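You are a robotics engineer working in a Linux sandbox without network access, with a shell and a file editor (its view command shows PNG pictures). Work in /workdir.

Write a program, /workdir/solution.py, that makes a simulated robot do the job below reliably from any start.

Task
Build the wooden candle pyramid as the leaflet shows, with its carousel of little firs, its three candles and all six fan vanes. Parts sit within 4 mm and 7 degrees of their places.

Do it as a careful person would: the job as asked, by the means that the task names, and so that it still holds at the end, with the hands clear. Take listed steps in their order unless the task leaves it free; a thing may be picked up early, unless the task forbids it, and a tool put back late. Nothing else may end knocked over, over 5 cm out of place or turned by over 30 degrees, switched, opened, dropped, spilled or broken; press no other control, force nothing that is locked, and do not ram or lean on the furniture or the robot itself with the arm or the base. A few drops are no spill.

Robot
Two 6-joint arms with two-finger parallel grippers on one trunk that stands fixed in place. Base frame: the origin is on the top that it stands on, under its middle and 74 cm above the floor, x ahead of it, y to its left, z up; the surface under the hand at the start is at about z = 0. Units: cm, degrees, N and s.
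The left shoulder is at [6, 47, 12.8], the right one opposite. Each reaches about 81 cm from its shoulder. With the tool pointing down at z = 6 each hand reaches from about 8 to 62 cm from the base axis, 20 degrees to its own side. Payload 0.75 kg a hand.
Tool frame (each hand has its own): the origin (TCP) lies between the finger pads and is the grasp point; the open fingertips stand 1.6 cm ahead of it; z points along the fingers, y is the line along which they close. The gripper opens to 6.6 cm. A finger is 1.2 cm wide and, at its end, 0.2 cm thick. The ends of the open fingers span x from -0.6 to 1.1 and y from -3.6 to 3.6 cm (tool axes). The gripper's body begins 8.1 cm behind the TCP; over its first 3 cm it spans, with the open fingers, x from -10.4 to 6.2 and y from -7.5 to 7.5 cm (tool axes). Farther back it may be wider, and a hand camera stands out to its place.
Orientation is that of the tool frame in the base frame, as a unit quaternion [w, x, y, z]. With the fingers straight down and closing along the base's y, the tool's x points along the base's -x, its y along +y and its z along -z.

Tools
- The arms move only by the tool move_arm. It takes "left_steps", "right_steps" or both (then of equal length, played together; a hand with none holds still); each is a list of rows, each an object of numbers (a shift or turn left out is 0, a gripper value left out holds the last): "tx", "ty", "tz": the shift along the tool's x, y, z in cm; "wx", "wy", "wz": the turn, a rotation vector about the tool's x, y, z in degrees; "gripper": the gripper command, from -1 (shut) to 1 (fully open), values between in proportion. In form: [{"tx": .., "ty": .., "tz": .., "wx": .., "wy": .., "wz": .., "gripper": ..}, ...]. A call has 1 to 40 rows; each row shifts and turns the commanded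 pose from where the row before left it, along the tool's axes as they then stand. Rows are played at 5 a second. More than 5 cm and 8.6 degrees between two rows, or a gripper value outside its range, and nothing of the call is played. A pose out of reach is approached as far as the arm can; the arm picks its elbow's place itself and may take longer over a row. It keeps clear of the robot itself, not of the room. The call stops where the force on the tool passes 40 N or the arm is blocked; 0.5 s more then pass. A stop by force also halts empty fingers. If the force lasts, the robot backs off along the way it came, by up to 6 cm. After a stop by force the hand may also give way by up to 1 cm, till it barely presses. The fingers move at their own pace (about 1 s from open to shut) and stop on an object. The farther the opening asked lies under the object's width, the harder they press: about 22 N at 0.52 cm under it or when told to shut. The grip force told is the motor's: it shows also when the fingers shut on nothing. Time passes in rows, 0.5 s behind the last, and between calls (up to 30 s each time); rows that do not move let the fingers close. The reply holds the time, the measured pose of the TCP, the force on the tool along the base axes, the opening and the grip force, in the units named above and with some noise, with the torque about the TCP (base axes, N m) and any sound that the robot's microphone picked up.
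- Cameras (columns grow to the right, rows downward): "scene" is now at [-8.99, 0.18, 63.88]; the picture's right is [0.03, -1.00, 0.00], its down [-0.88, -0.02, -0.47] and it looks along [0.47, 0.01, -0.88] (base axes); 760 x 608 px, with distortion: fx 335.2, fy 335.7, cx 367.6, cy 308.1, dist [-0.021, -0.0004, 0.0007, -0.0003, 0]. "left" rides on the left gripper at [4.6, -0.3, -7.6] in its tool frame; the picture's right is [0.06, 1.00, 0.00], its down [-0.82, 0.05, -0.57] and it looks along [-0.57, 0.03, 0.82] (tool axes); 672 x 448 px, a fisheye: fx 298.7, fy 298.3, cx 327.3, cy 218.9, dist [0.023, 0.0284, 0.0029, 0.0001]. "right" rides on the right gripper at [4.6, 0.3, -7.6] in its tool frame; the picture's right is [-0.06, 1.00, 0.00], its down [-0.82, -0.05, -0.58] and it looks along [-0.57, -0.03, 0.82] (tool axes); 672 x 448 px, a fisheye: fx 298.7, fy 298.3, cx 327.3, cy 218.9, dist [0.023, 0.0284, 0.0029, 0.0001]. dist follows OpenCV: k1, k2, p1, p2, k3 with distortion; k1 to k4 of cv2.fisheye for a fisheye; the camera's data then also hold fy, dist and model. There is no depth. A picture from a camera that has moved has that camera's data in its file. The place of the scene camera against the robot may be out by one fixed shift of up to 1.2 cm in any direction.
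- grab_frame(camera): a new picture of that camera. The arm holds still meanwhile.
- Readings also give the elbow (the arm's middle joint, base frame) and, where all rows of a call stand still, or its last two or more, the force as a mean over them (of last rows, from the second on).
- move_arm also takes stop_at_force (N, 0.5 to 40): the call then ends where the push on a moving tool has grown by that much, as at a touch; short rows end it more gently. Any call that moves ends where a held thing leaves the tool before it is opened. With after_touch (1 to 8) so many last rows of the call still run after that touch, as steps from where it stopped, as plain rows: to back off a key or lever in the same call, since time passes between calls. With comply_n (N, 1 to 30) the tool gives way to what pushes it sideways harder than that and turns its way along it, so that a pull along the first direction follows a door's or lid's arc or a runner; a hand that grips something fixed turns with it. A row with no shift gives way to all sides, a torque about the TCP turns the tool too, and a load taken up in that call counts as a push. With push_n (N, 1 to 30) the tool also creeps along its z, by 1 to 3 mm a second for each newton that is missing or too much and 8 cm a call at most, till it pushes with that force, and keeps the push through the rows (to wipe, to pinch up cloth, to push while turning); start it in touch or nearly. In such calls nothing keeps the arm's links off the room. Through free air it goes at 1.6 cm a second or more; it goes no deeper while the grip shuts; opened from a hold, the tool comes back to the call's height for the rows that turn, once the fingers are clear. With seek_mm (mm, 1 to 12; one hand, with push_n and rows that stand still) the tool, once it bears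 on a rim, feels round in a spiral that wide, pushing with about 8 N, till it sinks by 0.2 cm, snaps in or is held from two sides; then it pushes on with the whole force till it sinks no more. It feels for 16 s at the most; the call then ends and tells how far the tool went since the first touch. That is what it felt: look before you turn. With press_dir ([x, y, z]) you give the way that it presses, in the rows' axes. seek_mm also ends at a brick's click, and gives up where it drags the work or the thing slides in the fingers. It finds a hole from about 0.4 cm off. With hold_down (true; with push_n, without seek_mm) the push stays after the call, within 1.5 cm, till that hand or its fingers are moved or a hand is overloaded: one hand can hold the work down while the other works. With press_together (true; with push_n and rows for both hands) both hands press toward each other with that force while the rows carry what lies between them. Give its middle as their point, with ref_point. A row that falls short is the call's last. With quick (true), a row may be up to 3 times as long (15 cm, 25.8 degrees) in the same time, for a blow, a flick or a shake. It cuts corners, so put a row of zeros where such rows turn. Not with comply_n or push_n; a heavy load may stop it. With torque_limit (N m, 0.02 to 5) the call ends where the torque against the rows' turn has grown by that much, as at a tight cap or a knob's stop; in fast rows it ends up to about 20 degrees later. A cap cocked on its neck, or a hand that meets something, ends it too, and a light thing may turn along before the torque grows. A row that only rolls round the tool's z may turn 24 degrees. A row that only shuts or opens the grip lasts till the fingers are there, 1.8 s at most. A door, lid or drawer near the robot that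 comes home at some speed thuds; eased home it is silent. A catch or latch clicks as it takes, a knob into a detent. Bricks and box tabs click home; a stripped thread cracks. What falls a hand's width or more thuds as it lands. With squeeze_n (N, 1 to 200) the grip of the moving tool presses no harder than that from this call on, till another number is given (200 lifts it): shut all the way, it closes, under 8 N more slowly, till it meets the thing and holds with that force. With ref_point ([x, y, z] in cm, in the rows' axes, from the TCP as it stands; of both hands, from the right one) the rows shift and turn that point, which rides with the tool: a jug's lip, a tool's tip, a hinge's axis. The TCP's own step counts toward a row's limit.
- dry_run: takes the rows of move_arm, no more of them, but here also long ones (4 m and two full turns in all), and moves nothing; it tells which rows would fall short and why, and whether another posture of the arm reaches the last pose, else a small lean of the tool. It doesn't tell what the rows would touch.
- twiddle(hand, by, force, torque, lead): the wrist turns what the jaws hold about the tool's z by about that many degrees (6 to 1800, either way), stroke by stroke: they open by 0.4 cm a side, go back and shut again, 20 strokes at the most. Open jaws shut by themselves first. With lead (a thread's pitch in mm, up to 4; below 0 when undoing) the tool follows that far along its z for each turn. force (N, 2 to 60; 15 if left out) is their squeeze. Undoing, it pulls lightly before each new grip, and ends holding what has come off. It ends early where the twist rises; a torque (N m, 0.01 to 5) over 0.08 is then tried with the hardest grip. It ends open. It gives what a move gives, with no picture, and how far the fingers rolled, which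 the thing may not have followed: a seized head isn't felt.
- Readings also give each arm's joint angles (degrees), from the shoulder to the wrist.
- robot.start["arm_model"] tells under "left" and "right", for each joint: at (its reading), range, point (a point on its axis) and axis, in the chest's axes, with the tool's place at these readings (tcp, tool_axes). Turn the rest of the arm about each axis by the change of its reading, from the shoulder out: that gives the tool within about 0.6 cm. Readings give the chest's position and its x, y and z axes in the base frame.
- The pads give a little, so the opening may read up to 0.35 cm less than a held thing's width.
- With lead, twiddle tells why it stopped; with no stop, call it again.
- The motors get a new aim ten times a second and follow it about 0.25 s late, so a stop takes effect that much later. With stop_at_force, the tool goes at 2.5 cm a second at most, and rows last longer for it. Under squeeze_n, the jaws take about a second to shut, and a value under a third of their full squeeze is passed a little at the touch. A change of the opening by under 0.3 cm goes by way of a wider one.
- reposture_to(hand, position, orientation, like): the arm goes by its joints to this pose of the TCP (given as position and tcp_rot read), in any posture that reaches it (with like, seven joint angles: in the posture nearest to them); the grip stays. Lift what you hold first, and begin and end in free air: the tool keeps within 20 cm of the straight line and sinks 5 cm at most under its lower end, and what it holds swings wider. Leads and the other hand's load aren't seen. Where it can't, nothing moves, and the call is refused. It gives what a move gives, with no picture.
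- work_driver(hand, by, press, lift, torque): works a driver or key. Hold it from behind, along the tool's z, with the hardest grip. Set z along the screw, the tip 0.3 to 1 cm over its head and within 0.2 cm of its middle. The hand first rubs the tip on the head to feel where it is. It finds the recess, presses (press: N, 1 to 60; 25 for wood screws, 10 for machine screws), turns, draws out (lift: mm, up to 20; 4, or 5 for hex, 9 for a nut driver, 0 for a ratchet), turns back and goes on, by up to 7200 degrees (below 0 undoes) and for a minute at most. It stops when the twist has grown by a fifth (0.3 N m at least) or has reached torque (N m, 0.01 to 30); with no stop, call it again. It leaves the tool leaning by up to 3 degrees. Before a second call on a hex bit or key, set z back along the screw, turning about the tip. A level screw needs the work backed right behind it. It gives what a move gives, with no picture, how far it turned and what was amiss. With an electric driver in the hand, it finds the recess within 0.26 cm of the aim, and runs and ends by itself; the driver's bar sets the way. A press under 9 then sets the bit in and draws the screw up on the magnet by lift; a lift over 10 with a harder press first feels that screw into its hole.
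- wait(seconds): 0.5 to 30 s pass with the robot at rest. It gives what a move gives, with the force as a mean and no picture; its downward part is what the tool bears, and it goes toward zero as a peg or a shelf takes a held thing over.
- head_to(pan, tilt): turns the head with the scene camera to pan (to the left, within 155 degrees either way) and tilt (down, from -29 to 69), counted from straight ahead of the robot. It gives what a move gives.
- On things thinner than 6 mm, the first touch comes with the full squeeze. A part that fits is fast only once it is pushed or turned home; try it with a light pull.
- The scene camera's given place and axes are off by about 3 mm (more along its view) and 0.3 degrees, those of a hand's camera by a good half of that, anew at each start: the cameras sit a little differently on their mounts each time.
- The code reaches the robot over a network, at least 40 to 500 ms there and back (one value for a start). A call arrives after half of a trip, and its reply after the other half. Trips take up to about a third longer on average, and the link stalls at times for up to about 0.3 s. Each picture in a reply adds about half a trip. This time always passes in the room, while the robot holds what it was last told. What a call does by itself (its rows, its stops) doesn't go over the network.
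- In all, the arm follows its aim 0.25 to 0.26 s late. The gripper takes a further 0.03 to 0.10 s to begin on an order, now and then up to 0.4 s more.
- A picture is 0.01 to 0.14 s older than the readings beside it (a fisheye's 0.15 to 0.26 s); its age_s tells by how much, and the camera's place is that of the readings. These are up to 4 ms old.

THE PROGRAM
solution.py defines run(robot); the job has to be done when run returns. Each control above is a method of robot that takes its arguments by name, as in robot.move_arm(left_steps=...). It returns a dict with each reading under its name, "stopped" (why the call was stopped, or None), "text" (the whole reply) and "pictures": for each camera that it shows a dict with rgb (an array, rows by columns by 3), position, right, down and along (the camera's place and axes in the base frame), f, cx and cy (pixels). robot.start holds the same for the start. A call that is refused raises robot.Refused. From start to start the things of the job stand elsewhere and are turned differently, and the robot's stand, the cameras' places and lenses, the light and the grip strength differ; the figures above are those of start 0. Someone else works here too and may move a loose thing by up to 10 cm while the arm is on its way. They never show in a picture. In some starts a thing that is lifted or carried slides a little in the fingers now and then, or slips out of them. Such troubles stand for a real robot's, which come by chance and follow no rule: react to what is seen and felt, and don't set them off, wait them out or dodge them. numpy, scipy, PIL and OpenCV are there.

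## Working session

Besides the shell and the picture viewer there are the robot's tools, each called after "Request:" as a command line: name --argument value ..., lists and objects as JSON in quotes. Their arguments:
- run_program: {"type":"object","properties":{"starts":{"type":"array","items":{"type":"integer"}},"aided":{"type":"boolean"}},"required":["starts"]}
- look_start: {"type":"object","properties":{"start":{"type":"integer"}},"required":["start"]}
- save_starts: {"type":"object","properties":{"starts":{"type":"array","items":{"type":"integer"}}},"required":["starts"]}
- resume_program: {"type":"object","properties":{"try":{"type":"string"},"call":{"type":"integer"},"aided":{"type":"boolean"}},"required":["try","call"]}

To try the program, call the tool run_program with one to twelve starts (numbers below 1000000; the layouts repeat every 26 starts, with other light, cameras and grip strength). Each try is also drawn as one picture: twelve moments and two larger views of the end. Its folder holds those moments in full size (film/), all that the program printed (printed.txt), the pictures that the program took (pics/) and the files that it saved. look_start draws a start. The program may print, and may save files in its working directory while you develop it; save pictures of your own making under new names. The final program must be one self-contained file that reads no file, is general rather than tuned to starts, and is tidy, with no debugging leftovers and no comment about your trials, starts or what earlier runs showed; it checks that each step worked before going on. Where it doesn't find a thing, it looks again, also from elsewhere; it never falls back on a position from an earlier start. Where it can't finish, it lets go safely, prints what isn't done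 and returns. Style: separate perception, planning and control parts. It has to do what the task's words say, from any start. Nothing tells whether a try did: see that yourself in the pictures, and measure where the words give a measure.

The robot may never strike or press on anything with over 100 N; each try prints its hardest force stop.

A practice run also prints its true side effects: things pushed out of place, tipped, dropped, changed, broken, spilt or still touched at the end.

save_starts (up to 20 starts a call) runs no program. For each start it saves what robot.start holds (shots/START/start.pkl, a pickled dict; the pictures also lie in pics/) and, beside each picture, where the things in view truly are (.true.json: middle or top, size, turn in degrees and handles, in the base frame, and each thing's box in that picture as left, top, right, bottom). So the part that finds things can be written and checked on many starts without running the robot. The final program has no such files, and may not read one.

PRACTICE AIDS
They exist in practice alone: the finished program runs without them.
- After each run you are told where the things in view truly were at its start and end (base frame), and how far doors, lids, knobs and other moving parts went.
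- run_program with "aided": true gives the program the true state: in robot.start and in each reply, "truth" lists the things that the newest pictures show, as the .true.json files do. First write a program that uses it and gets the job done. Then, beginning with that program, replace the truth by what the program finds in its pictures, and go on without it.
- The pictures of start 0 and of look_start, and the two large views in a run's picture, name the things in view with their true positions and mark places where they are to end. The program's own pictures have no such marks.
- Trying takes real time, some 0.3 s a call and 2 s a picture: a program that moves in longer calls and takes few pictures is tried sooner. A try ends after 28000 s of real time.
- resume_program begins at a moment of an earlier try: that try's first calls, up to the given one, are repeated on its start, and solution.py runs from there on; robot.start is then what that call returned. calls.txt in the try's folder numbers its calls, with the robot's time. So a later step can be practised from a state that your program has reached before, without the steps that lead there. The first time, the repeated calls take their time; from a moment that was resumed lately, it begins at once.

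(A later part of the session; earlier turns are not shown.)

```bash
cd /workdir; cut -c1-330 runs/008_start4/log.txt | sed -n 1,140p | grep -v "^\[[0-9]* [0-9]*s\]       miss" | cut -c1-300 | head -100
```

```text
[1 3s]    mv l n10  g[] F[2.2, -0.9, 1.4] w6.60 gf0.1  | left joints allow a turn about the tool's z of: [170.0, -170.0] at [24.86 42.97 28.05] lead [ 0.05 -0.28  0.4   0.37  0.02 -0.07]
[2 6s]    mv r n15  g[] F[2.6, 2.4, 2.1] w6.60 gf0.0  | right joints allow a turn about the tool's z of: [170.0, -170.0] at [ 24.94 -36.26  28.07] lead [ 0.94  0.43 -0.1  -0.77  0.28  0.7 ]
[4 8s] discover ['mat@[37.96  5.01  0.02] tilt0.0 yaw0', 'surroundings@[37.96  5.01  0.02] tilt0.0 yaw0', 'base@[28.92  6.75  0.  ] tilt0.0 yaw2', 'vane rack@[37.5  29.27  0.  ] tilt0.0 yaw-0', 'vane@[24.29 30.21  1.24] tilt2.3 yaw91', 'vane@[40.15 30.2   1.31] tilt2.0 yaw90', 'vane@[45.43 30.19  1.
[5 20s]    mv l n12  g[] F[0.1, -2.6, 2.9] w6.60 gf0.1  | left joints allow a turn about the tool's z of: [240.0, -110.0] at [15.2  23.39 19.17] lead [-0.05 -0.24  0.31 -0.8  -0.34  0.16]
[6 20s] register left True support 0.72 cpu1.1
[6 20s] calibrate [array([-2.91,  0.43, -0.43,  3.06, -2.24, -1.83]), array([0., 0., 0., 0., 0., 0.])] trim [ 0.19 -0.25 -0.08 -0.35 -0.32 -0.02] TRUE [29.2, 7.1, 1.8] tilt0 yaw92.0 z[0.0, 3.6] est[29.2   6.82  1.82] cpu0.3
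[7 26s]    mv l n13  g[] F[-3.7, 10.0, -3.8] w6.60 gf0.1  | left joints allow a turn about the tool's z of: [220.0, -120.0] at [25.11  2.72 20.49] lead [ 0.46 -0.31  0.28 -0.61 -0.44  0.15]
[8 26s] register left True support 0.79 cpu0.2
[8 26s] calibrate [array([-2.06,  0.36, -0.33,  2.55, -2.72, -0.88]), array([0., 0., 0., 0., 0., 0.])] trim [ 0.03  0.05  0.05  0.07  0.09 -0.08] TRUE [29.2, 7.1, 1.8] tilt0 yaw92.0 z[0.0, 3.6] est[29.41  6.81  1.81] cpu0.4
[9 31s]    mv l n9  g[] F[4.9, -5.7, 2.4] w6.60 gf0.2  | left joints allow a turn about the tool's z of: [170.0, -170.0] at [30.96 12.05 20.24] lead [ 0.52 -1.12  0.69 -0.63 -0.14  0.56]
[10 31s] register left True support 0.78 cpu0.2
[10 31s] calibrate [array([-1.85,  0.29, -0.24,  2.47, -2.85, -0.72]), array([0., 0., 0., 0., 0., 0.])] trim [ 0.05 -0.06  0.02  0.13 -0.14 -0.05] TRUE [29.2, 7.1, 1.8] tilt0 yaw92.0 z[0.0, 3.6] est[29.57  6.83  1.8 ] cpu0.5
[11 35s]    mv l n9  g[] F[2.9, -0.1, 1.6] w6.60 gf0.0  | left joints allow a turn about the tool's z of: [110.0, -240.0] at [25.15 27.98 19.13] lead [ 0.33 -0.14  0.21  0.08  0.07 -0.26]
[12 35s] register left True support 0.74 cpu0.2
[12 35s] calibrate [array([-1.84, -0.05,  0.12,  2.47, -3.42, -0.45]), array([0., 0., 0., 0., 0., 0.])] trim [-0.26 -0.2   0.    0.16 -0.01 -0.14] TRUE [29.2, 7.1, 1.8] tilt0 yaw92.0 z[0.0, 3.6] est[29.72  6.79  1.81] cpu0.6
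[13 40s]    mv l n11  g[] F[-9.8, 3.6, -1.5] w6.60 gf0.0  | left joints allow a turn about the tool's z of: [70.0, -270.0] at [45.66 20.7  18.85] lead [-0.3  -0.29  0.48  0.27 -0.33  0.78]
[14 40s] register left True support 0.73 cpu0.2
[14 40s] calibrate [array([-1.6 ,  0.23, -0.3 ,  2.44, -2.75, -0.47]), array([0., 0., 0., 0., 0., 0.])] trim [-0.1  -0.16  0.01  0.12  0.14  0.  ] TRUE [29.2, 7.1, 1.8] tilt0 yaw92.0 z[0.0, 3.6] est[29.8   6.92  1.81] cpu0.8
[15 47s]    mv l n19  g[] F[2.3, -0.8, 4.2] w6.60 gf0.0  | left joints allow a turn about the tool's z of: [170.0, -170.0] at [25.03 43.11 28.15] lead [-0.32 -0.13  0.5   0.51 -0.06 -1.04]
[16 52s]    mv r n19  g[] F[-4.2, -5.7, -2.2] w6.60 gf0.1  | right joints allow a turn about the tool's z of: [260.0, -80.0] at [33.55 -2.57 18.8 ] lead [ 0.52  0.89 -1.11  0.04 -0.07 -0.1 ]
[17 52s] register right True support 0.73 cpu0.9
[17 52s] calibrate [array([-1.46,  0.22, -0.29,  2.44, -2.74, -0.44]), array([-0.21, -0.24,  0.3 ,  0.66, -2.01,  2.55])] trim [0.   0.03 0.   0.06 0.   0.03] TRUE [29.2, 7.1, 1.8] tilt0 yaw92.0 z[0.0, 3.6] est[29.88  6.98  1.81] cpu0.9
[18 58s]    mv r n8  g[] F[4.1, 2.8, 1.5] w6.60 gf0.1  | right joints allow a turn about the tool's z of: [260.0, -80.0] at [ 30.67 -14.66  19.13] lead [ 0.14 -0.14 -0.36 -0.81 -0.01  1.02]
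[19 58s] register right True support 0.73 cpu0.2
[19 58s] calibrate [array([-1.36,  0.22, -0.3 ,  2.43, -2.74, -0.43]), array([-0.31, -0.09,  0.07,  0.81, -1.92,  2.33])] trim [ 0.    0.   -0.02  0.04 -0.07 -0.02] TRUE [29.2, 7.1, 1.8] tilt0 yaw92.0 z[0.0, 3.6] est[29.96  7.03  1.82] cpu1.0
[20 63s]    mv r n11  g[] F[-0.5, -5.9, -2.8] w6.60 gf0.1  | right joints allow a turn about the tool's z of: [170.0, -170.0] at [20.86 -5.36 25.04] lead [-0.19  0.94 -1.2   0.56  0.09 -0.11]
[21 63s] register right True support 0.78 cpu0.2
[21 63s] calibrate [array([-1.28,  0.23, -0.3 ,  2.43, -2.73, -0.4 ]), array([-0.31,  0.02, -0.14,  0.73, -1.8 ,  2.37])] trim [ 0.02  0.01 -0.06  0.1   0.05 -0.02] TRUE [29.2, 7.1, 1.8] tilt0 yaw92.0 z[0.0, 3.6] est[30.    7.06  1.82] cpu1.1
[22 69s]    mv r n11  g[] F[-3.9, -6.8, -2.0] w6.60 gf0.0  | right joints allow a turn about the tool's z of: [150.0, -190.0] at [30.88  1.09 20.72] lead [-0.17  0.92 -1.07  0.15  0.21  0.49]
[23 69s] register right True support 0.77 cpu0.2
[23 69s] calibrate [array([-1.23,  0.22, -0.29,  2.43, -2.74, -0.38]), array([-0.32,  0.1 , -0.24,  0.69, -1.79,  2.37])] trim [ 0.03 -0.03  0.01  0.01 -0.11  0.06] TRUE [29.2, 7.1, 1.8] tilt0 yaw92.0 z[0.0, 3.6] est[30.04  7.09  1.82] cpu1.4
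[24 74s]    mv r n11  g[] F[1.5, 4.7, 0.8] w6.60 gf0.1  | right joints allow a turn about the tool's z of: [120.0, -220.0] at [ 17.71 -11.19  19.11] lead [-0.19  0.21 -0.51  1.76  0.06 -1.6 ]
[25 74s] register right True support 0.77 cpu0.2
[25 74s] calibrate [array([-1.2 ,  0.23, -0.3 ,  2.42, -2.73, -0.38]), array([-0.33,  0.11, -0.24,  0.68, -1.79,  2.32])] trim [ 0.05 -0.01 -0.01  0.05 -0.07 -0.1 ] TRUE [29.2, 7.1, 1.8] tilt0 yaw92.0 z[0.0, 3.6] est[30.05  7.1   1.82] cpu1.4
[26 80s]    mv r n12  g[] F[-1.9, 0.7, -3.3] w6.60 gf0.1  | right joints allow a turn about the tool's z of: [170.0, -170.0] at [ 24.61 -36.22  27.98] lead [ 0.64  0.85 -1.43 -0.68  0.66  0.44]
[26 80s] ===== spindle 1
[26 80s] choose spindle@[40.39 -9.19  0.64] tilt1.4 yaw95 right cost 0.12 pick [  36.2    48.58   55.06   30.54   83.53 -103.63] place [67.01 42.12 64.56 -4.2  43.56  8.03] cpu0.3
[27 83s]    mv l n4  g[1.0] F[-0.8, 1.1, 1.0] w6.60 gf0.0  | left joints allow a turn about the tool's z of: [170.0, -170.0] at [24.95 43.14 27.79] lead [-0.72  0.39  0.04  0.4   0.15 -0.71]
[28 88s]    mv r n18  g[0.15] F[-6.6, -4.5, -1.3] w3.80 gf0.1  | right joints allow a turn about the tool's z of: [280.0, -70.0] at [ 42.11 -10.5   12.46] lead [ 0.36  0.59 -0.44 -0.26 -0.13 -0.39]
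[29 88s]   measure ['spindle@[40.43 -9.27  0.65] tilt1.4 yaw95 0.86'] trims [array([-0.01,  0.  ,  0.02,  0.09, -0.19, -0.05])] TRUE [39.9, -9.3, 9.4] tilt1 yaw-85.0 z[0.6, 18.1] est[40.6  -9.39  9.4 ] cpu0.1
[29 88s]   measure ['spindle@[40.43 -9.27  0.65] tilt1.4 yaw95 0.86'] trims [array([-0.01,  0.  ,  0.02,  0.1 , -0.18, -0.06])] TRUE [39.9, -9.3, 9.4] tilt1 yaw-85.0 z[0.6, 18.1] est[40.6  -9.39  9.4 ] cpu0.1
[29 88s]   confirm True spindle@[40.43 -9.27  0.65] tilt1.4 yaw95 cpu0.4
[30 90s]    mv r n2  g[-0.36] F[7.8, 5.7, -0.7] w2.10 gf0.1  | right joints allow a turn about the tool's z of: [280.0, -60.0] at [ 42.11 -10.87  11.8 ] lead [-0.17 -0.86  0.2  -0.43  0.01 -0.16]
[31 92s]    mv r n5  g[] F[1.1, -0.2, 1.9] w2.10 gf0.1  | right joints allow a turn about the tool's z of: [280.0, -60.0] at [40.51 -9.29  8.89] lead [ 0.28  0.64  0.01 -0.3   0.07 -0.03]
[32 93s]    mv r n1  g[-1.0] F[-1.7, -2.4, 2.7] w0.66 gf32.8  | right joints allow a turn about the tool's z of: [280.0, -60.0] at [40.46 -9.28  8.84] lead [ 0.23  0.48  0.19 -0.26 -0.19 -0.05]
[33 95s]    mv r n6  g[] F[-0.2, -0.7, -3.6] w0.64 gf32.4  | right joints allow a turn about the tool's z of: [280.0, -70.0] at [40.26 -9.39 11.63] lead [ 0.23 -1.09 -0.79 -0.37  0.02  0.65]
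[34 95s]   measure ['spindle@[40.07 -9.49  3.48] tilt1.8 yaw95 0.83'] trims [array([ 0., -0.,  0.,  0.,  0.,  0.])] TRUE [39.5, -9.6, 12.2] tilt2 yaw-85.0 z[3.4, 21.0] est[40.3  -9.63 12.22] cpu0.0
[35 101s]    mv r n17  g[] F[-0.4, 1.1, 1.3] w0.68 gf32.7  | right joints allow a turn about the tool's z of: [170.0, -180.0] at [30.03  6.92 12.97] lead [ 0.23  0.58  0.09 -0.07 -0.38  0.53]
[36 107s]    mv l n25  g[1.0] F[1.8, -0.6, 2.2] w6.60 gf0.1  | left joints allow a turn about the tool's z of: [40.0, -300.0] at [30.29 15.01  8.99] lead [-0.28  0.16  0.56 -0.12 -0.05  0.08]
[38 107s]   measure ['spindle@[29.84  6.5   4.49] tilt1.6 yaw21 0.67', 'base@[30.07  7.09 -0.  ] tilt0.0 yaw1 0.64'] trims [array([ 0.02, -0.07,  0.02,  0.16,  0.02,  0.06]), array([-0.  , -0.07, -0.05, -0.14,  0.11,  0.05])] TRUE [29.0, 6.7, 13.2] tilt1 yaw-159.0 z[4.5, 22.0] est[29.81  6.74 13.24]
[38 107s]   rel entry [-0.44 -0.47  1.1  -1.51  0.45 -0.  ] in hand [ 4.36 -0.04  7.05]
[39 110s]    mv r n4  g[] F[1.0, 0.6, 2.2] w0.68 gf33.0  | right joints allow a turn about the tool's z of: [170.0, -180.0] at [30.2   6.98 11.97] lead [ 0.19  0.69 -0.27  0.49  0.02 -0.2 ]
[40 111s]    mv r n4  g[] F[1.0, 0.4, 0.5] w0.68 gf32.8  | right joints allow a turn about the tool's z of: [170.0, -180.0] at [30.13  7.16 12.  ] lead [ 0.28  0.6  -0.24  0.04 -0.07  0.17]
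[41 113s]    mv r n4  g[] F[2.5, 1.4, 0.4] w0.68 gf32.8  | right joints allow a turn about the tool's z of: [170.0, -180.0] at [30.18  7.13 11.89] lead [ 0.33  0.58 -0.63  0.12  0.28  0.2 ]
[42 114s]    mv r n4  g[] F[0.7, 0.2, 0.9] w0.68 gf33.1  | right joints allow a turn about the tool's z of: [170.0, -180.0] at [30.13  7.31 12.23] lead [ 0.29  0.52 -0.29  0.02  0.11  0.59]
[42 114s]   settled [-0.01 -0.09 -0.09]
[44 114s]   measure ['spindle@[29.93  7.16  3.98] tilt0.1 yaw22 0.66', 'base@[30.06  7.08 -0.  ] tilt0.0 yaw1 0.64'] trims [array([ 0.02, -0.06,  0.02,  0.11,  0.01,  0.05]), array([-0.01, -0.05, -0.06, -0.13,  0.11,  0.09])] TRUE [29.1, 7.1, 12.7] tilt0 yaw-158.0 z[3.9, 21.4] est[29.93  7.15 12.73]
[44 114s]   rel entry [-0.09  0.12  0.58  0.1  -0.07 -0.  ] in hand [ 4.35 -0.03  7.03]
[45 117s]    mv r n4  g[] F[0.9, 1.8, 0.5] w0.68 gf33.0  | right joints allow a turn about the tool's z of: [170.0, -180.0] at [30.13  7.21 12.05] lead [ 0.28  0.49 -0.4   0.1   0.18  0.41]
[45 117s]   settled [0.   0.01 0.07]
[47 117s]   measure ['spindle@[29.94  7.05  3.77] tilt0.2 yaw22 0.63', 'base@[30.07  7.08 -0.  ] tilt0.0 yaw1 0.62'] trims [array([ 0.04, -0.05,  0.04,  0.2 , -0.01,  0.05]), array([-0.02, -0.04, -0.06, -0.19,  0.15,  0.07])] TRUE [29.1, 7.0, 12.5] tilt0 yaw-158.0 z[3.7, 21.2] est[29.95  7.08 12.52]
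[47 117s]   rel entry [-0.13  0.02  0.37 -0.12  0.09 -0.  ] in hand [ 4.35 -0.03  7.05]
[48 120s]    mv r n4  g[] F[0.8, 2.0, 0.7] w0.68 gf33.3  | right joints allow a turn about the tool's z of: [170.0, -180.0] at [30.09  7.24 12.16] lead [ 0.25  0.38 -0.06 -0.02 -0.18  0.44]
[49 121s]    mv r n4  g[] F[1.8, 2.6, 0.9] w0.68 gf33.1  | right joints allow a turn about the tool's z of: [170.0, -180.0] at [30.17  7.14 11.93] lead [ 0.29  0.33 -0.34  0.13  0.07  0.26]
[50 123s]    mv r n4  g[] F[0.1, 0.2, 0.9] w0.68 gf32.8  | right joints allow a turn about the tool's z of: [170.0, -180.0] at [30.18  7.16 12.23] lead [ 0.37  0.35 -0.04 -0.05 -0.35  0.35]
[50 123s]   settled [-0.03  0.04 -0.11]
[52 123s]   measure ['spindle@[29.97  7.03  3.99] tilt0.2 yaw22 0.67', 'base@[30.07  7.07 -0.  ] tilt0.0 yaw1 0.64'] trims [array([ 0.02, -0.06,  0.02,  0.17,  0.04,  0.05]), array([-0.01, -0.05, -0.05, -0.17,  0.16,  0.08])] TRUE [29.2, 7.0, 12.7] tilt0 yaw-159.0 z[4.0, 21.5] est[30.01  7.03 12.74]
[52 123s]   rel entry [-0.1  -0.01  0.59  0.15  0.17 -0.  ] in hand [ 4.36 -0.02  7.05]
[53 125s]    mv r n4  g[] F[1.2, 3.2, 0.8] w0.68 gf33.1  | right joints allow a turn about the tool's z of: [170.0, -180.0] at [30.17  7.23 12.15] lead [ 0.35  0.42 -0.25  0.08  0.01  0.36]
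[53 125s]   settled [-0.05 -0.03 -0.01]
[53 125s]   rel entry [ 0.06  0.01  0.46  0.06 -0.2  -0.  ] in hand [ 4.36 -0.02  7.05]
[54 127s]    mv r n5  g[] F[-0.1, -1.8, 3.3] w0.68 gf32.5  | right joints allow a turn about the tool's z of: [170.0, -180.0] at [30.07  7.34 11.61] lead [ 0.15  0.77 -0.11  0.4   0.05  0.07]
[55 146s]    mv r n5 {'push_n': 10, 'seek_mm': 3} g[] F[-1.6, -6.9, 9.7] w0.68 gf32.9  | right joints allow a turn about the tool's z of: [170.0, -180.0] the right tool went since the first touch: [0.1, 0.19, -0.14] at [30.27  7.49  8.54] lead [ 0.28 -0.85 -3.95  0.91  6.8  -0.52]
[55 146s]   insert rel home [ 0.43  0.38 -1.14  1.24 -1.43 -0.  ]
[56 147s]    mv r n1  g[] F[-0.8, -5.0, 9.9] w0.68 gf32.8  | right joints allow a turn about the tool's z of: [170.0, -180.0] at [30.28  7.48  8.54] lead [ 0.05  0.02 -0.06 -0.17  0.11  0.14]
[57 148s]    mv r n1  g[-0.36] F[-0.9, -2.3, 1.2] w2.08 gf0.0  | right joints allow a turn about the tool's z of: [170.0, -180.0] at [30.15  7.26  7.3 ] lead [-0.01 -1.12  0.06 -0.09 -0.65  0.05]
[58 150s]    mv r n4  g[] F[3.9, 6.4, -1.3] w2.08 gf0.1  | right joints allow a turn about the tool's z of: [170.0, -180.0] at [28.75  5.23  8.43] lead [-0.11 -2.51  0.15  0.09 -0.18 -0.34]
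[60 150s]   measure ['spindle@[30.    7.13  0.4 ] tilt0.2 yaw22 0.67'] trims [array([-0.  , -0.06,  0.02,  0.2 ,  0.01,  0.05]), array([-0.02, -0.06, -0.03, -0.18,  0.14,  0.1 ])] TRUE [29.2, 7.1, 9.2] tilt0 yaw-162.0 z[0.4, 17.9] est[30.01  7.16  9.15] cpu0.2
[60 150s]   release rel home [-0.04  0.02 -0.99 -0.08  0.12 -0.  ]
[60 150s] ===== disc 1
[60 150s] choose disc@[ 21.79 -25.49   0.  ] tilt0.5 yaw49 right cost 0.99 pick [ 85.24  31.48 113.9  -42.96  80.02 152.25] place [ 78.35  44.38  79.95 -76.65  38.65 104.15] cpu1.0
[61 159s]    mv l n25  g[1.0] F[-0.8, -0.9, -2.8] w6.60 gf0.1  | left joints allow a turn about the tool's z of: [170.0, -170.0] at [24.93 43.2  27.9 ] lead [-0.58 -0.27 -0.74  0.58  0.28 -1.11]
[62 166s]    mv r n27  g[0.52] F[0.6, 0.8, 0.9] w4.98 gf0.1  | right joints allow a turn about the tool's z of: [20.0, -320.0] at [ 18.76 -22.75   6.03] lead [-0.03  1.79  0.2   0.05  0.02 -0.03]
[63 166s]   measure ['disc@[ 22.52 -24.76   0.  ] tilt0.6 yaw50 0.49'] trims [array([ 0.1 , -0.1 ,  0.06,  0.08, -0.08, -0.08])] TRUE [22.1, -25.0, 1.4] tilt0 yaw139.0 z[0.0, 2.8] est[ 22.52 -24.78   1.55] cpu0.1
[63 166s]   measure ['disc@[ 22.8  -24.84   0.  ] tilt0.2 yaw49 0.66'] trims [array([ 0.03, -0.11, -0.02,  0.03, -0.01,  0.01])] TRUE [22.1, -25.0, 1.4] tilt0 yaw139.0 z[0.0, 2.8] est[ 22.81 -24.84   1.55] cpu0.1
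[63 166s]   confirm True disc@[ 22.8  -24.84   0.  ] tilt0.2 yaw49 cpu0.3
[64 168s]    mv r n4  g[0.0] F[-0.6, -3.4, 0.2] w3.28 gf0.0  | right joints allow a turn about the tool's z of: [30.0, -320.0] at [ 19.78 -22.07   6.1 ] lead [-0.62  1.79 -0.58  0.01 -0.5  -0.67]
[65 170s]    mv r n6  g[] F[-0.4, 1.3, 2.3] w3.28 gf0.0  | right joints allow a turn about the tool's z of: [20.0, -320.0] at [ 22.15 -24.21   3.85] lead [-0.85  1.95  0.1  -0.11 -0.43 -0.07]
[66 172s]    mv r n2  g[] F[0.2, -4.7, 1.0] w3.28 gf0.0  | right joints allow a turn about the tool's z of: [20.0, -320.0] at [ 22.35 -24.31   3.36] lead [-0.73  2.07 -0.67  0.22 -0.35 -0.72]
[67 173s]    mv r n2  g[] F[0.3, -2.8, 1.3] w3.28 gf0.0  | right joints allow a turn about the tool's z of: [20.0, -320.0] at [ 22.36 -24.37   3.15] lead [-0.69  1.93 -0.58  0.34 -0.16 -0.56]
[68 174s]    mv r n1  g[-1.0] F[-0.4, -1.9, 0.6] w1.88 gf32.7  | right joints allow a turn about the tool's z of: [20.0, -320.0] at [ 22.35 -24.42   3.1 ] lead [-0.53  1.82 -0.45  0.05 -0.23 -0.32]
[69 175s]    mv r n3  g[] F[-0.7, 0.9, -5.1] w1.88 gf33.1  | right joints allow a turn about the tool's z of: [30.0, -320.0] at [ 22.22 -24.54   4.52] lead [-0.54  0.87 -0.64  0.05 -0.08 -0.57]
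[70 175s]   measure ['disc@[ 22.71 -24.9    1.42] tilt0.7 yaw48 0.58'] trims [array([ 0.,  0., -0.,  0., -0.,  0.])] TRUE [22.0, -25.1, 2.8] tilt1 yaw139.0 z[1.4, 4.3] est[ 22.73 -24.9    2.97] cpu0.0
[71 182s]    mv r n21  g[] F[-1.8, -5.7, -2.0] w1.88 gf32.5  | right joints allow a turn about the tool's z of: [100.0, -240.0] at [29.6   6.77 22.64] lead [-0.59  1.44 -1.38  0.1   0.02 -0.72]
[72 186s]    mv l n13  g[1.0] F[2.2, -1.5, 1.5] w6.60 gf0.1  | left joints allow a turn about the tool's z of: [170.0, -180.0] at [23.74 18.28 26.17] lead [-0.55 -0.17  0.32  0.06 -0.37 -0.73]
[74 186s]   measure ['disc@[30.13  7.05 19.54] tilt0.9 yaw121 0.49', 'base@[29.81  7.14 -0.01] tilt0.0 yaw3 0.91', 'spindle@[29.95  7.58  0.19] tilt1.5 yaw24 0.72'] trims [array([-0.03, -0.04,  0.12,  0.14, -0.1 , -0.15]), array([-0.15, -0.06, -0.1 ,  0.09, -0.07,  0.  ])] TRUE [29.2, 7.0, 20.9] til
[74 186s]   rel entry [-0.08  0.07  1.86  0.63  0.57 -2.21] in hand [2.27 0.01 2.22]
[75 188s]    mv r n4  g[] F[1.3, 3.2, 6.5] w1.88 gf33.0  | right joints allow a turn about the tool's z of: [100.0, -240.0] at [30.02  6.9  21.06] lead [0.11 1.61 0.19 0.33 0.1  0.19]
```

View /workdir/runs/008_start4/film.png

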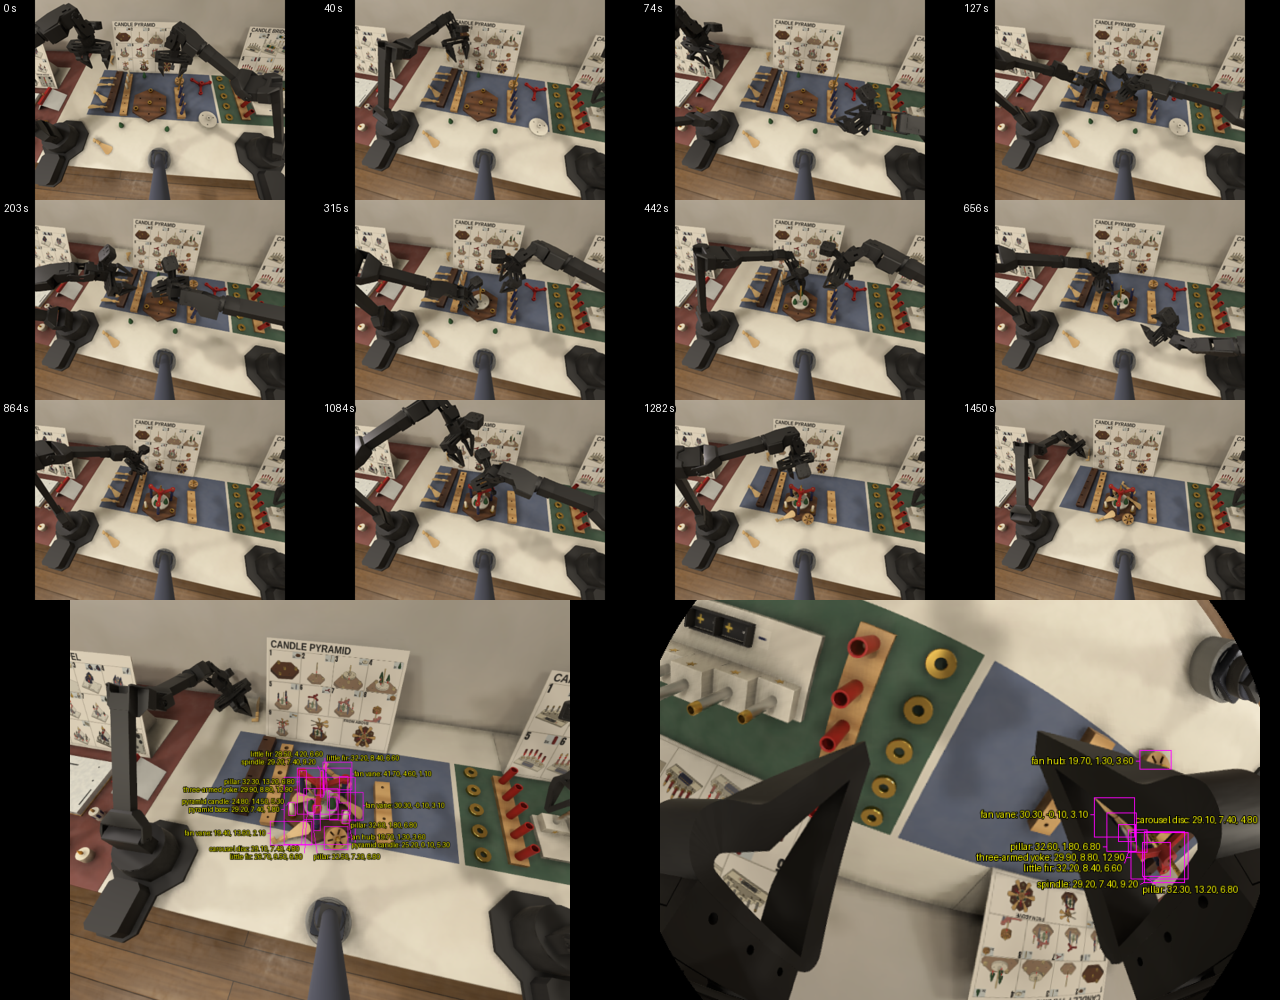

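```bash
cd /workdir; cat > dev/lg.sh <<'E'
#!/bin/bash
# compact log: lg.sh run from to [grep]
sed -E "s/\| (left|right) joints allow a turn about the tool's z of: \[[^]]*\]//; s/array\(//g; s/\]\)/]/g; s/ +/ /g; s/\[ /[/g; s/ \]/]/g; s/ ,/,/g; s/g\[\] //; s/ cpu[0-9.]*//; s/([^0-9])0\./\1./g; s/, / /g" /workdir/runs/$1/log.txt | awk -v a=${2:-0} -v b=${3:-99999} '{n=substr($1,2)+0; if (n>=a && n<=b) print}' | grep -E "${4:-.}"
E
chmod +x dev/lg.sh; dev/lg.sh 008_start4 0 9999 "=====|push_n|insert|release" | cut -c1-230
```

```text
[26 80s] ===== spindle 1
[55 146s] mv r n5 {'push_n': 10 'seek_mm': 3} F[-1.6 -6.9 9.7] w.68 gf32.9 the right tool went since the first touch: [.1 .19 -.14] at [30.27 7.49 8.54] lead [.28 -.85 -3.95 .91 6.8 -.52]
[55 146s] insert rel home [.43 .38 -1.14 1.24 -1.43 -.]
[60 150s] release rel home [-.04 .02 -.99 -.08 .12 -.]
[60 150s] ===== disc 1
[97 235s] mv r n5 {'push_n': 10 'seek_mm': 3} F[3.7 10.4 4.8] w1.88 gf33.2 the right tool went since the first touch: [-.04 -.17 -.11] at [29.55 6.89 6.39] lead [.3 1.33 -1.83 5.87 1.36 -5.1]
[97 235s] insert rel home [-.02 -.27 -.11 -1.53 -.46 1.71]
[102 239s] release rel home [-.07 .08 . -.2 .1 5.03]
[102 239s] ===== fir 1
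[133 315s] mv l n5 {'push_n': 10 'seek_mm': 3} F[1.5 -4.5 8.5] w2.32 gf32.9 the left tool went since the first touch: [.03 .3 -.1] at [27.84 10.07 6.26] lead [-.39 .23 -1.5 -1.97 2.83 1.35]
[133 315s] insert rel home [.06 .17 -.01 -1.65 -.94 -.]
[138 319s] release rel home [-.01 -.01 .06 .04 -.12 .]
[138 319s] ===== fir 2
[173 397s] mv r n5 {'push_n': 10 'seek_mm': 3} F[-1.9 -3.0 10.4] w2.36 gf32.3 the right tool went since the first touch: [.08 .17 -.06] at [28.21 4.13 6.2] lead [.38 -.47 .31 -2.23 1.96 1.98]
[173 397s] insert rel home [.17 .34 .07 1.27 -1.03 -.]
[178 401s] release rel home [-. .01 .04 .04 -.34 -.]
[178 401s] ===== fir 3
[212 476s] mv l n5 {'push_n': 10 'seek_mm': 3} F[-4.2 1.2 8.8] w2.32 gf33.1 the left tool went since the first touch: [-.06 .21 -.15] at [33.52 8.2 6.35] lead [-.49 .28 .36 1.97 -. -1.86]
[212 476s] insert rel home [-.12 .03 -.06 -1.36 .57 -.]
[217 480s] release rel home [-.26 .01 -.11 -2.64 .38 -.]
[217 480s] ===== pillar 1
[247 549s] mv r n5 {'push_n': 10 'seek_mm': 3} F[2.5 5.5 8.7] w1.46 gf33.0 the right tool went since the first touch: [-.03 -.05 -.15] at [23.4 7.32 7.57] lead [.44 1.88 -3.24 1.11 4.01 -.26]
[247 549s] insert rel home [.22 -.18 -.04 -1.35 -1.44 .]
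[252 553s] release rel home [-.01 .07 .08 -.26 -.14 .]
[252 553s] ===== pillar 2
[280 619s] mv r n5 {'push_n': 10 'seek_mm': 3} F[.6 2.4 8.6] w1.48 gf32.9 the right tool went since the first touch: [.0 .0 -.2] at [33.44 1.69 7.56] lead [.03 1.61 -1.57 -1.7 2.73 1.53]
[280 619s] insert rel home [.11 -.44 -.12 -1.75 -.46 .]
[285 622s] release rel home [.04 -.13 .02 -1.42 -.7 .]
[285 622s] ===== pillar 3
[321 701s] mv l n5 {'push_n': 10 'seek_mm': 3} F[-1.7 -.7 10.6] w1.48 gf32.5 the left tool went since the first touch: [-.07 .14 -.16] at [32.96 13.75 7.19] lead [-.25 .28 -1.39 3.47 1.46 -4.41]
[321 701s] insert rel home [-.11 -.01 -.01 -1.15 .87 -.]
[326 704s] release rel home [.11 .01 .04 .05 -.05 -.]
[326 704s] ===== yoke 1
[348 768s] mv r n5 {'push_n': 10 'seek_mm': 3} F[-1.2 -3.4 7.3] w2.68 gf33.3 the right tool went since the first touch: [-.15 -.21 -.13] at [29.61 7.18 14.6] lead [.07 .75 -3.92 2.12 3.2 -2.11]
[348 768s] insert rel home [.05 .08 .02 1.99 .62 .9]
[353 772s] release rel home [-.06 -.01 .03 -.05 .2 -.11]
[353 772s] ===== candle 1
[384 839s] mv l n5 {'push_n': 10 'seek_mm': 3} F[-4.0 7.2 13.6] w1.24 gf32.8 the left tool went since the first touch: [.03 -.01 -.01] at [25.7 14.29 6.77] lead [-.64 -.88 -1.27 .15 1.73 -.87]
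[384 839s] insert rel home [-.22 -.09 -.12 -.71 .73 -.]
[389 843s] release rel home [-.02 -.04 -.12 -1.04 .73 -.]
[389 843s] ===== candle 2
[427 923s] mv l n5 {'push_n': 10 'seek_mm': 3} F[-.1 -1.2 6.7] w1.24 gf33.1 the left tool went since the first touch: [-.05 .18 -.06] at [38.45 7.5 8.28] lead [-.12 -.25 1.89 -.2 -.05 .27]
[427 923s] insert rel home [.46 .17 1.5 .07 -1.71 .]
[432 927s] release rel home [.14 .27 1.65 -.36 .34 .]
[432 927s] ===== candle 3
[471 1009s] mv l n5 {'push_n': 10 'seek_mm': 3} F[-4.4 6.1 11.7] w1.24 gf32.1 the left tool went since the first touch: [.01 -.03 -.01] at [25.91 .03 6.55] lead [.2 .13 -2.21 -.35 1.52 -.5]
[471 1009s] insert rel home [.01 .01 -.14 -. .43 .]
[476 1013s] release rel home [-.04 .01 -.16 -.19 -.06 .]
[476 1013s] ===== hub 1
[507 1084s] mv r n5 {'push_n': 10 'seek_mm': 3} F[1.1 3.5 12.4] w5.64 gf33.0 the right tool went since the first touch: [.03 .41 -.06] at [29.62 7.11 19.91] lead [-.04 .3 -1.11 1.8 3.5 -.44]
[507 1084s] insert rel home [-.11 .02 .6 1.83 -3.62 .53]
[512 1088s] release rel home [-.08 -.11 .53 3.05 -2.86 1.17]
[512 1088s] ===== vane 1
[545 1150s] mv l n5 {'push_n': 10 'seek_mm': 3} F[2.5 -1.1 5.6] w1.08 gf33.3 the left tool went since the first touch: [.04 .21 -3.18] at [29.43 11.4 14.13] lead [-.57 -1. -15.02 2.58 18.4 -4.12]
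[545 1150s] insert rel home [-.07 .1 -7.1 -.46 4.03 -.07]
[550 1154s] release rel home [.14 -.11 -7.29 -.37 -.78 .35]
[550 1154s] ===== vane 2
[578 1204s] mv l n5 {'push_n': 10 'seek_mm': 3} F[.8 -2.2 2.7] w1.08 gf33.1 stopped in row 5 (left hand): it sank and bears again or is held from two sides; the commanded pose is now the measured one the left tool went since the f
[578 1204s] insert rel home [.13 .31 -7.11 .59 1.24 -.88]
[583 1208s] release rel home [.33 .37 -7.13 2.98 1.1 -1.03]
[583 1208s] ===== vane 3
[618 1272s] mv l n5 {'push_n': 10 'seek_mm': 3} F[.7 -.2 2.7] w1.08 gf33.3 stopped in row 5 (left hand): it sank and bears again or is held from two sides; the commanded pose is now the measured one the left tool went since the fi
[618 1272s] insert rel home [-.01 .26 -6.22 -2.32 1.61 -.3]
[623 1276s] release rel home [.31 .28 -5.96 -2.8 -1.41 -.16]
[623 1276s] ===== vane 4
[658 1345s] mv l n5 {'push_n': 10 'seek_mm': 3} F[.9 -.4 2.0] w1.08 gf33.0 stopped in row 5 (left hand): it sank and bears again or is held from two sides; the commanded pose is now the measured one the left tool went since the fi
[658 1345s] insert rel home [-.17 -.29 -5.48 -1.07 -2.38 -.36]
[663 1349s] release rel home [-.34 -.39 -5.67 2.35 -1.06 -2.39]
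[663 1349s] ===== vane 5
[698 1424s] mv l n5 {'push_n': 10 'seek_mm': 3} F[1.0 -1.3 3.4] w1.08 gf32.7 the left tool went since the first touch: [-.33 .0 -2.41] at [29.31 3.36 15.11] lead [1.08 -.52 -13.26 -1.53 12.59 -.71]
[698 1424s] insert rel home [-.25 -.29 -6.9 1.31 1.47 -1.29]
[703 1428s] release rel home [-.14 -.56 -6.72 4.14 -1.85 1.38]
[703 1428s] ===== vane 6
```

```bash
cd /workdir; for r in 4 3 7; do echo "## $r"; dev/lg.sh 008_start$r 0 720 | grep -B5 -A6 "push_n" | grep -E "rel entry|miss|measure|release" | sed -E 's/ dq.*//; s/trims.*TRUE/TRUE/; s/in hand.*//; s/^\[[0-9]+ [0-9]+s\] //' | tr '\n' ' ' | sed 's/rel entry/\nE/g' | cut -c1-250; echo; done
```

```text
## 4
miss [-.03 -.01 -.01] 
E [.06 .01 .46 .06 -.2 -.]  miss [.07 -.13 -.48] miss [.43 .22 2.3] measure ['spindle@[30. 7.13 .4] tilt.2 yaw22 .67'] TRUE [29.2 7.1 9.2] tilt0 yaw-162.0 z[.4 17.9] est[30.01 7.16 9.15] 
E [-. -.02 .39 -.04 -.21 -.01]  miss [-.02 -.04 -.11] miss [-.18 -.12 -.42] miss [-.11 .93 1.97] measure ['disc@[29.89 7.18 3.4] tilt.2 yaw126 .50'] TRUE [29.0 7.0 4.8] tilt0 yaw-144.0 z[3.4 6.2] est[29.89 7.18 4.95] 
E [.03 -.06 .6 -.02 -.17 .]  miss [.04 .09 .] miss [.06 .04 .04] miss [.35 -.84 1.19] measure ['fir@[28.32 9.98 3.86] tilt.4 yaw-21 .79'] TRUE [27.5 9.9 6.6] tilt0 yaw-126.0 z[3.9 9.3] est[28.3 9.99 6.56] 
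E [.02 .06 .47 -.05 .13 -.]  miss [-. -.07 -.02] miss [. -.07 -.01] miss [-.14 .6 1.83] measure ['fir@[28.62 4.62 3.86] tilt.6 yaw4 .69'] TRUE [27.8 4.5 6.6] tilt0 yaw-8.0 z[3.9 9.3] est[28.59 4.61 6.56] miss [-.02 .01 .1] 
E [.01 -. .35 .06 .11 -.]  miss [-.06 .06 -.47] miss [-.2 -.74 1.72] measure ['fir@[33.05 7.61 3.7] tilt2.6 yaw-9 .30'] TRUE [32.1 8.5 6.6] tilt0 yaw93.0 z[3.9 9.3] est[33.08 7.73 6.39] miss [.01 . -.02] 
E [.01 .01 .47 -.01 -.07 .]  miss [-.02 -.1 -.44] miss [.45 .64 1.97] measure ['pillar@[23.3 7.25 .77] tilt.3 yaw101 .63'] TRUE [22.5 7.3 6.8] tilt0 yaw-82.0 z[.7 12.8] est[23.28 7.24 6.82] 
E [-.04 .05 .52 .19 .28 .]  miss [-.08 -.12 -.08] miss [-.08 -.04 -.09] miss [.28 .71 2.18] measure ['pillar@[33.49 1.89 .72] tilt1.5 yaw132 .69'] TRUE [32.6 1.8 6.8] tilt0 yaw-44.0 z[.7 12.8] est[33.43 1.74 6.77] 
E [-.03 .03 .48 .2 .03 .]  miss [.02 .06 -.12] miss [.03 .06 -.06] miss [. -.81 1.35] measure ['pillar@[33.21 13.37 .73] tilt.0 yaw71 .71'] TRUE [32.3 13.3 6.8] tilt0 yaw-102.0 z[.7 12.8] est[33.21 13.37 6.78] 
E [.04 .01 .57 .02 .22 -.14]  miss [.13 .04 -.01] miss [.03 -.06 -.77] miss [.37 .1 2.41] measure ['yoke@[30. 7.44 11.53] tilt.2 yaw-59 .76'] TRUE [29.9 8.9 12.9] tilt0 yaw-29.0 z[11.5 14.3] est[30.85 6.02 12.94] 
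E [.01 -.01 .5 .11 .11 -.]  miss [-.01 .03 -.08] miss [.04 .06 -.03] miss [-.01 -.38 1.12] measure ['candle@[25.68 14.5 2.07] tilt1.3 yaw71 .81'] TRUE [24.7 14.5 5.3] tilt0 yaw-106.0 z[2.0 8.5] est[25.64 14.56 5.32] miss [-.16 .19 -.27] 
E [.29 -.01 .72 -.1 -.56 .]  miss [-.38 .29 -.7] miss [.1 -.48 1.05] measure ['candle@[38.68 7.68 3.85] tilt.5 yaw-49 .52'] TRUE [35.1 7.1 4.9] tilt70 yaw112.0 z[2.9 6.9] est[38.71 7.68 7.1] 
E [.19 -.1 .28 -.59 -.12 .]  miss [.06 -.01 .01] miss [.01 -.05 .02] miss [-.41 -.22 1.58] measure ['candle@[26.05 -.02 2.04] tilt.2 yaw170 .64'] TRUE [25.3 .1 5.3] tilt0 yaw-9.0 z[2.0 8.5] est[26.05 -.03 5.29] miss [-.03 -.01 .01] 
E [.02 . .44 .08 .17 -.02]  miss [-.07 -.02 -.75] miss [-.09 .43 2.93] measure ['hub@[30.08 7.31 17.83] tilt4.1 yaw32 .16'] TRUE [19.8 1.3 3.6] tilt37 yaw172.0 z[-.7 8.0] est[30.05 7.14 20.25] 
E [.04 .02 .51 -.11 -.07 -.16]  miss [-.05 .07 -.08] miss [-.02 .08 -.32] miss [.29 -.15 .78] measure ['vane@[29.83 9.23 11.38] tilt2.2 yaw96 .13'] TRUE [24.4 35.4 2.6] tilt3 yaw90.0 z[.7 4.4] est[29.32 14.14 12.8] 
E [.05 -.02 .43 .21 .25 .19]  miss [-.03 .01 -.24] miss [-.1 .01 -.15] mv l n5 {'push_n': 10 'seek_mm': 3} F[.8 -2.2 2.7] w1.08 gf33.1 stopped in row 5 (left hand): it sank and bears again or is held from two sides; the commanded pose is now the meas
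E [. -.04 .54 -.04 -.06 .11]  miss [.03 . .12] miss [.13 -.02 .03] mv l n5 {'push_n': 10 'seek_mm': 3} F[.7 -.2 2.7] w1.08 gf33.3 stopped in row 5 (left hand): it sank and bears again or is held from two sides; the commanded pose is now the measured 
E [.06 .08 .55 .03 .06 -.3]  miss [.02 -.05 .05] miss [.01 -.05 .15] mv l n5 {'push_n': 10 'seek_mm': 3} F[.9 -.4 2.0] w1.08 gf33.0 stopped in row 5 (left hand): it sank and bears again or is held from two sides; the commanded pose is now the measure
E [-. .04 .42 .28 .05 .]  miss [-.1 .09 .19] miss [-.14 -.01 .12] miss [.19 -.12 1.05] measure ['vane@[29.25 5.44 12.15] tilt3.6 yaw-82 .09'] TRUE [41.7 4.6 1.1] tilt153 yaw-122.0 z[-1.7 3.9] est[29.82 .62 13.87] 

## 3
miss [-.01 .01 .08] 
E [-.03 -.01 .37 .03 .27 .]  miss [-.1 -.09 -.45] miss [.08 .69 2.13] measure ['spindle@[36.52 6.45 .42] tilt.5 yaw25 .68'] TRUE [36.1 5.6 9.2] tilt0 yaw-161.0 z[.4 17.9] est[36.49 6.38 9.17] measure ['disc@[35.67 5.15 18.11] tilt.3 yaw-65 .57' 'base
E [.02 .07 .3 -.27 -.08 -.03]  
E [.02 .07 .3 -.27 -.08 -.03]  miss [-.11 -.17 -.61] miss [.01 .13 2.41] measure ['disc@[35.67 5.14 17.45] tilt4.0 yaw-66 .12'] TRUE [29.6 -1.6 3.6] tilt128 yaw103.0 z[-1.6 8.8] est[35.65 5.03 19.] miss [.01 -.03 .06] 
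E [-.03 .02 .39 -.24 .16 .]  miss [-.18 -.15 -.25] miss [.16 .02 1.17] measure ['fir@[38.7 7.43 10.04] tilt6.3 yaw-7 .06'] TRUE [36.0 9.9 3.0] tilt103 yaw61.0 z[.6 5.3] est[38.51 7.65 12.72] 
E [.12 .08 .34 .15 .01 .]  miss [.01 -.09 .03] miss [-.07 -.03 -.11] miss [.27 -.02 1.07] measure ['fir@[38.82 .96 11.29] tilt11.0 yaw36 .05'] TRUE [40.5 8.2 3.0] tilt103 yaw174.0 z[.7 5.2] est[38.74 1.47 13.94] 
E [.01 -.04 .4 -.17 .12 -.]  miss [-.06 -.03 -.13] miss [-.14 -.04 .04] miss [-.17 -.2 .84] measure ['fir@[33.93 5.43 10.57] tilt7.8 yaw-81 .05'] TRUE [31.9 3.6 3.0] tilt103 yaw168.0 z[.7 5.2] est[33.59 5.58 13.24] miss [.03 -.02 -.06] 
E [-.01 .05 .51 .19 .12 .]  miss [-.22 .19 -.7] miss [-.17 -.56 1.13] measure ['pillar@[33.46 11.41 1.92] tilt1.5 yaw53 .04'] TRUE [30.5 5.6 2.8] tilt90 yaw-178.0 z[1.7 3.9] est[33.42 11.25 7.97] 
E [-.03 -.03 .43 -.19 .03 .]  miss [-.05 -.02 -.22] miss [-.03 .01 -.2] mv l n5 {'push_n': 10 'seek_mm': 3} F[-.8 .9 .5] w1.46 gf30.0 stopped in row 5 (left hand): it sank and bears again or is held from two sides; the commanded pose is now the measu

## 7

E [-.05 -.06 .17 . .2 -.]  miss [-.11 -.04 -.24] miss [-.11 -. -.23] miss [-. .29 2.53] measure ['spindle@[29.29 11.2 .5] tilt2.7 yaw31 .67'] TRUE [28.7 10.6 9.2] tilt0 yaw-155.0 z[.4 17.9] est[29.12 10.82 9.24] miss [-.03 .04 -.1] 
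E [.04 .01 .55 -.01 .05 .08]  miss [-.08 -.11 -.68] miss [.06 .08 1.17] measure ['disc@[29.02 11.12 9.27] tilt1.1 yaw-61 .16'] TRUE [28.8 10.6 4.8] tilt0 yaw137.0 z[3.4 6.2] est[29. 11.1 10.82] 
E [-.02 .01 .44 -.04 .31 .]  miss [-.04 .01 -.04] miss [-.08 -.14 -.03] miss [-.27 -.2 .99] measure ['fir@[26.16 11.52 4.04] tilt2.9 yaw72 .12'] TRUE [26.8 12.0 6.9] tilt35 yaw-2.0 z[3.9 9.9] est[26.03 11.58 6.74] 
E [-.04 .05 .49 .23 .02 -.]  miss [-.01 -.01 -.03] miss [.03 -.13 .19] miss [-.1 -.36 1.3] measure ['fir@[31.63 13.8 4.15] tilt7.4 yaw175 .18'] TRUE [26.1 13.2 6.9] tilt35 yaw-17.0 z[3.8 10.0] est[31.35 14. 6.83] 
```

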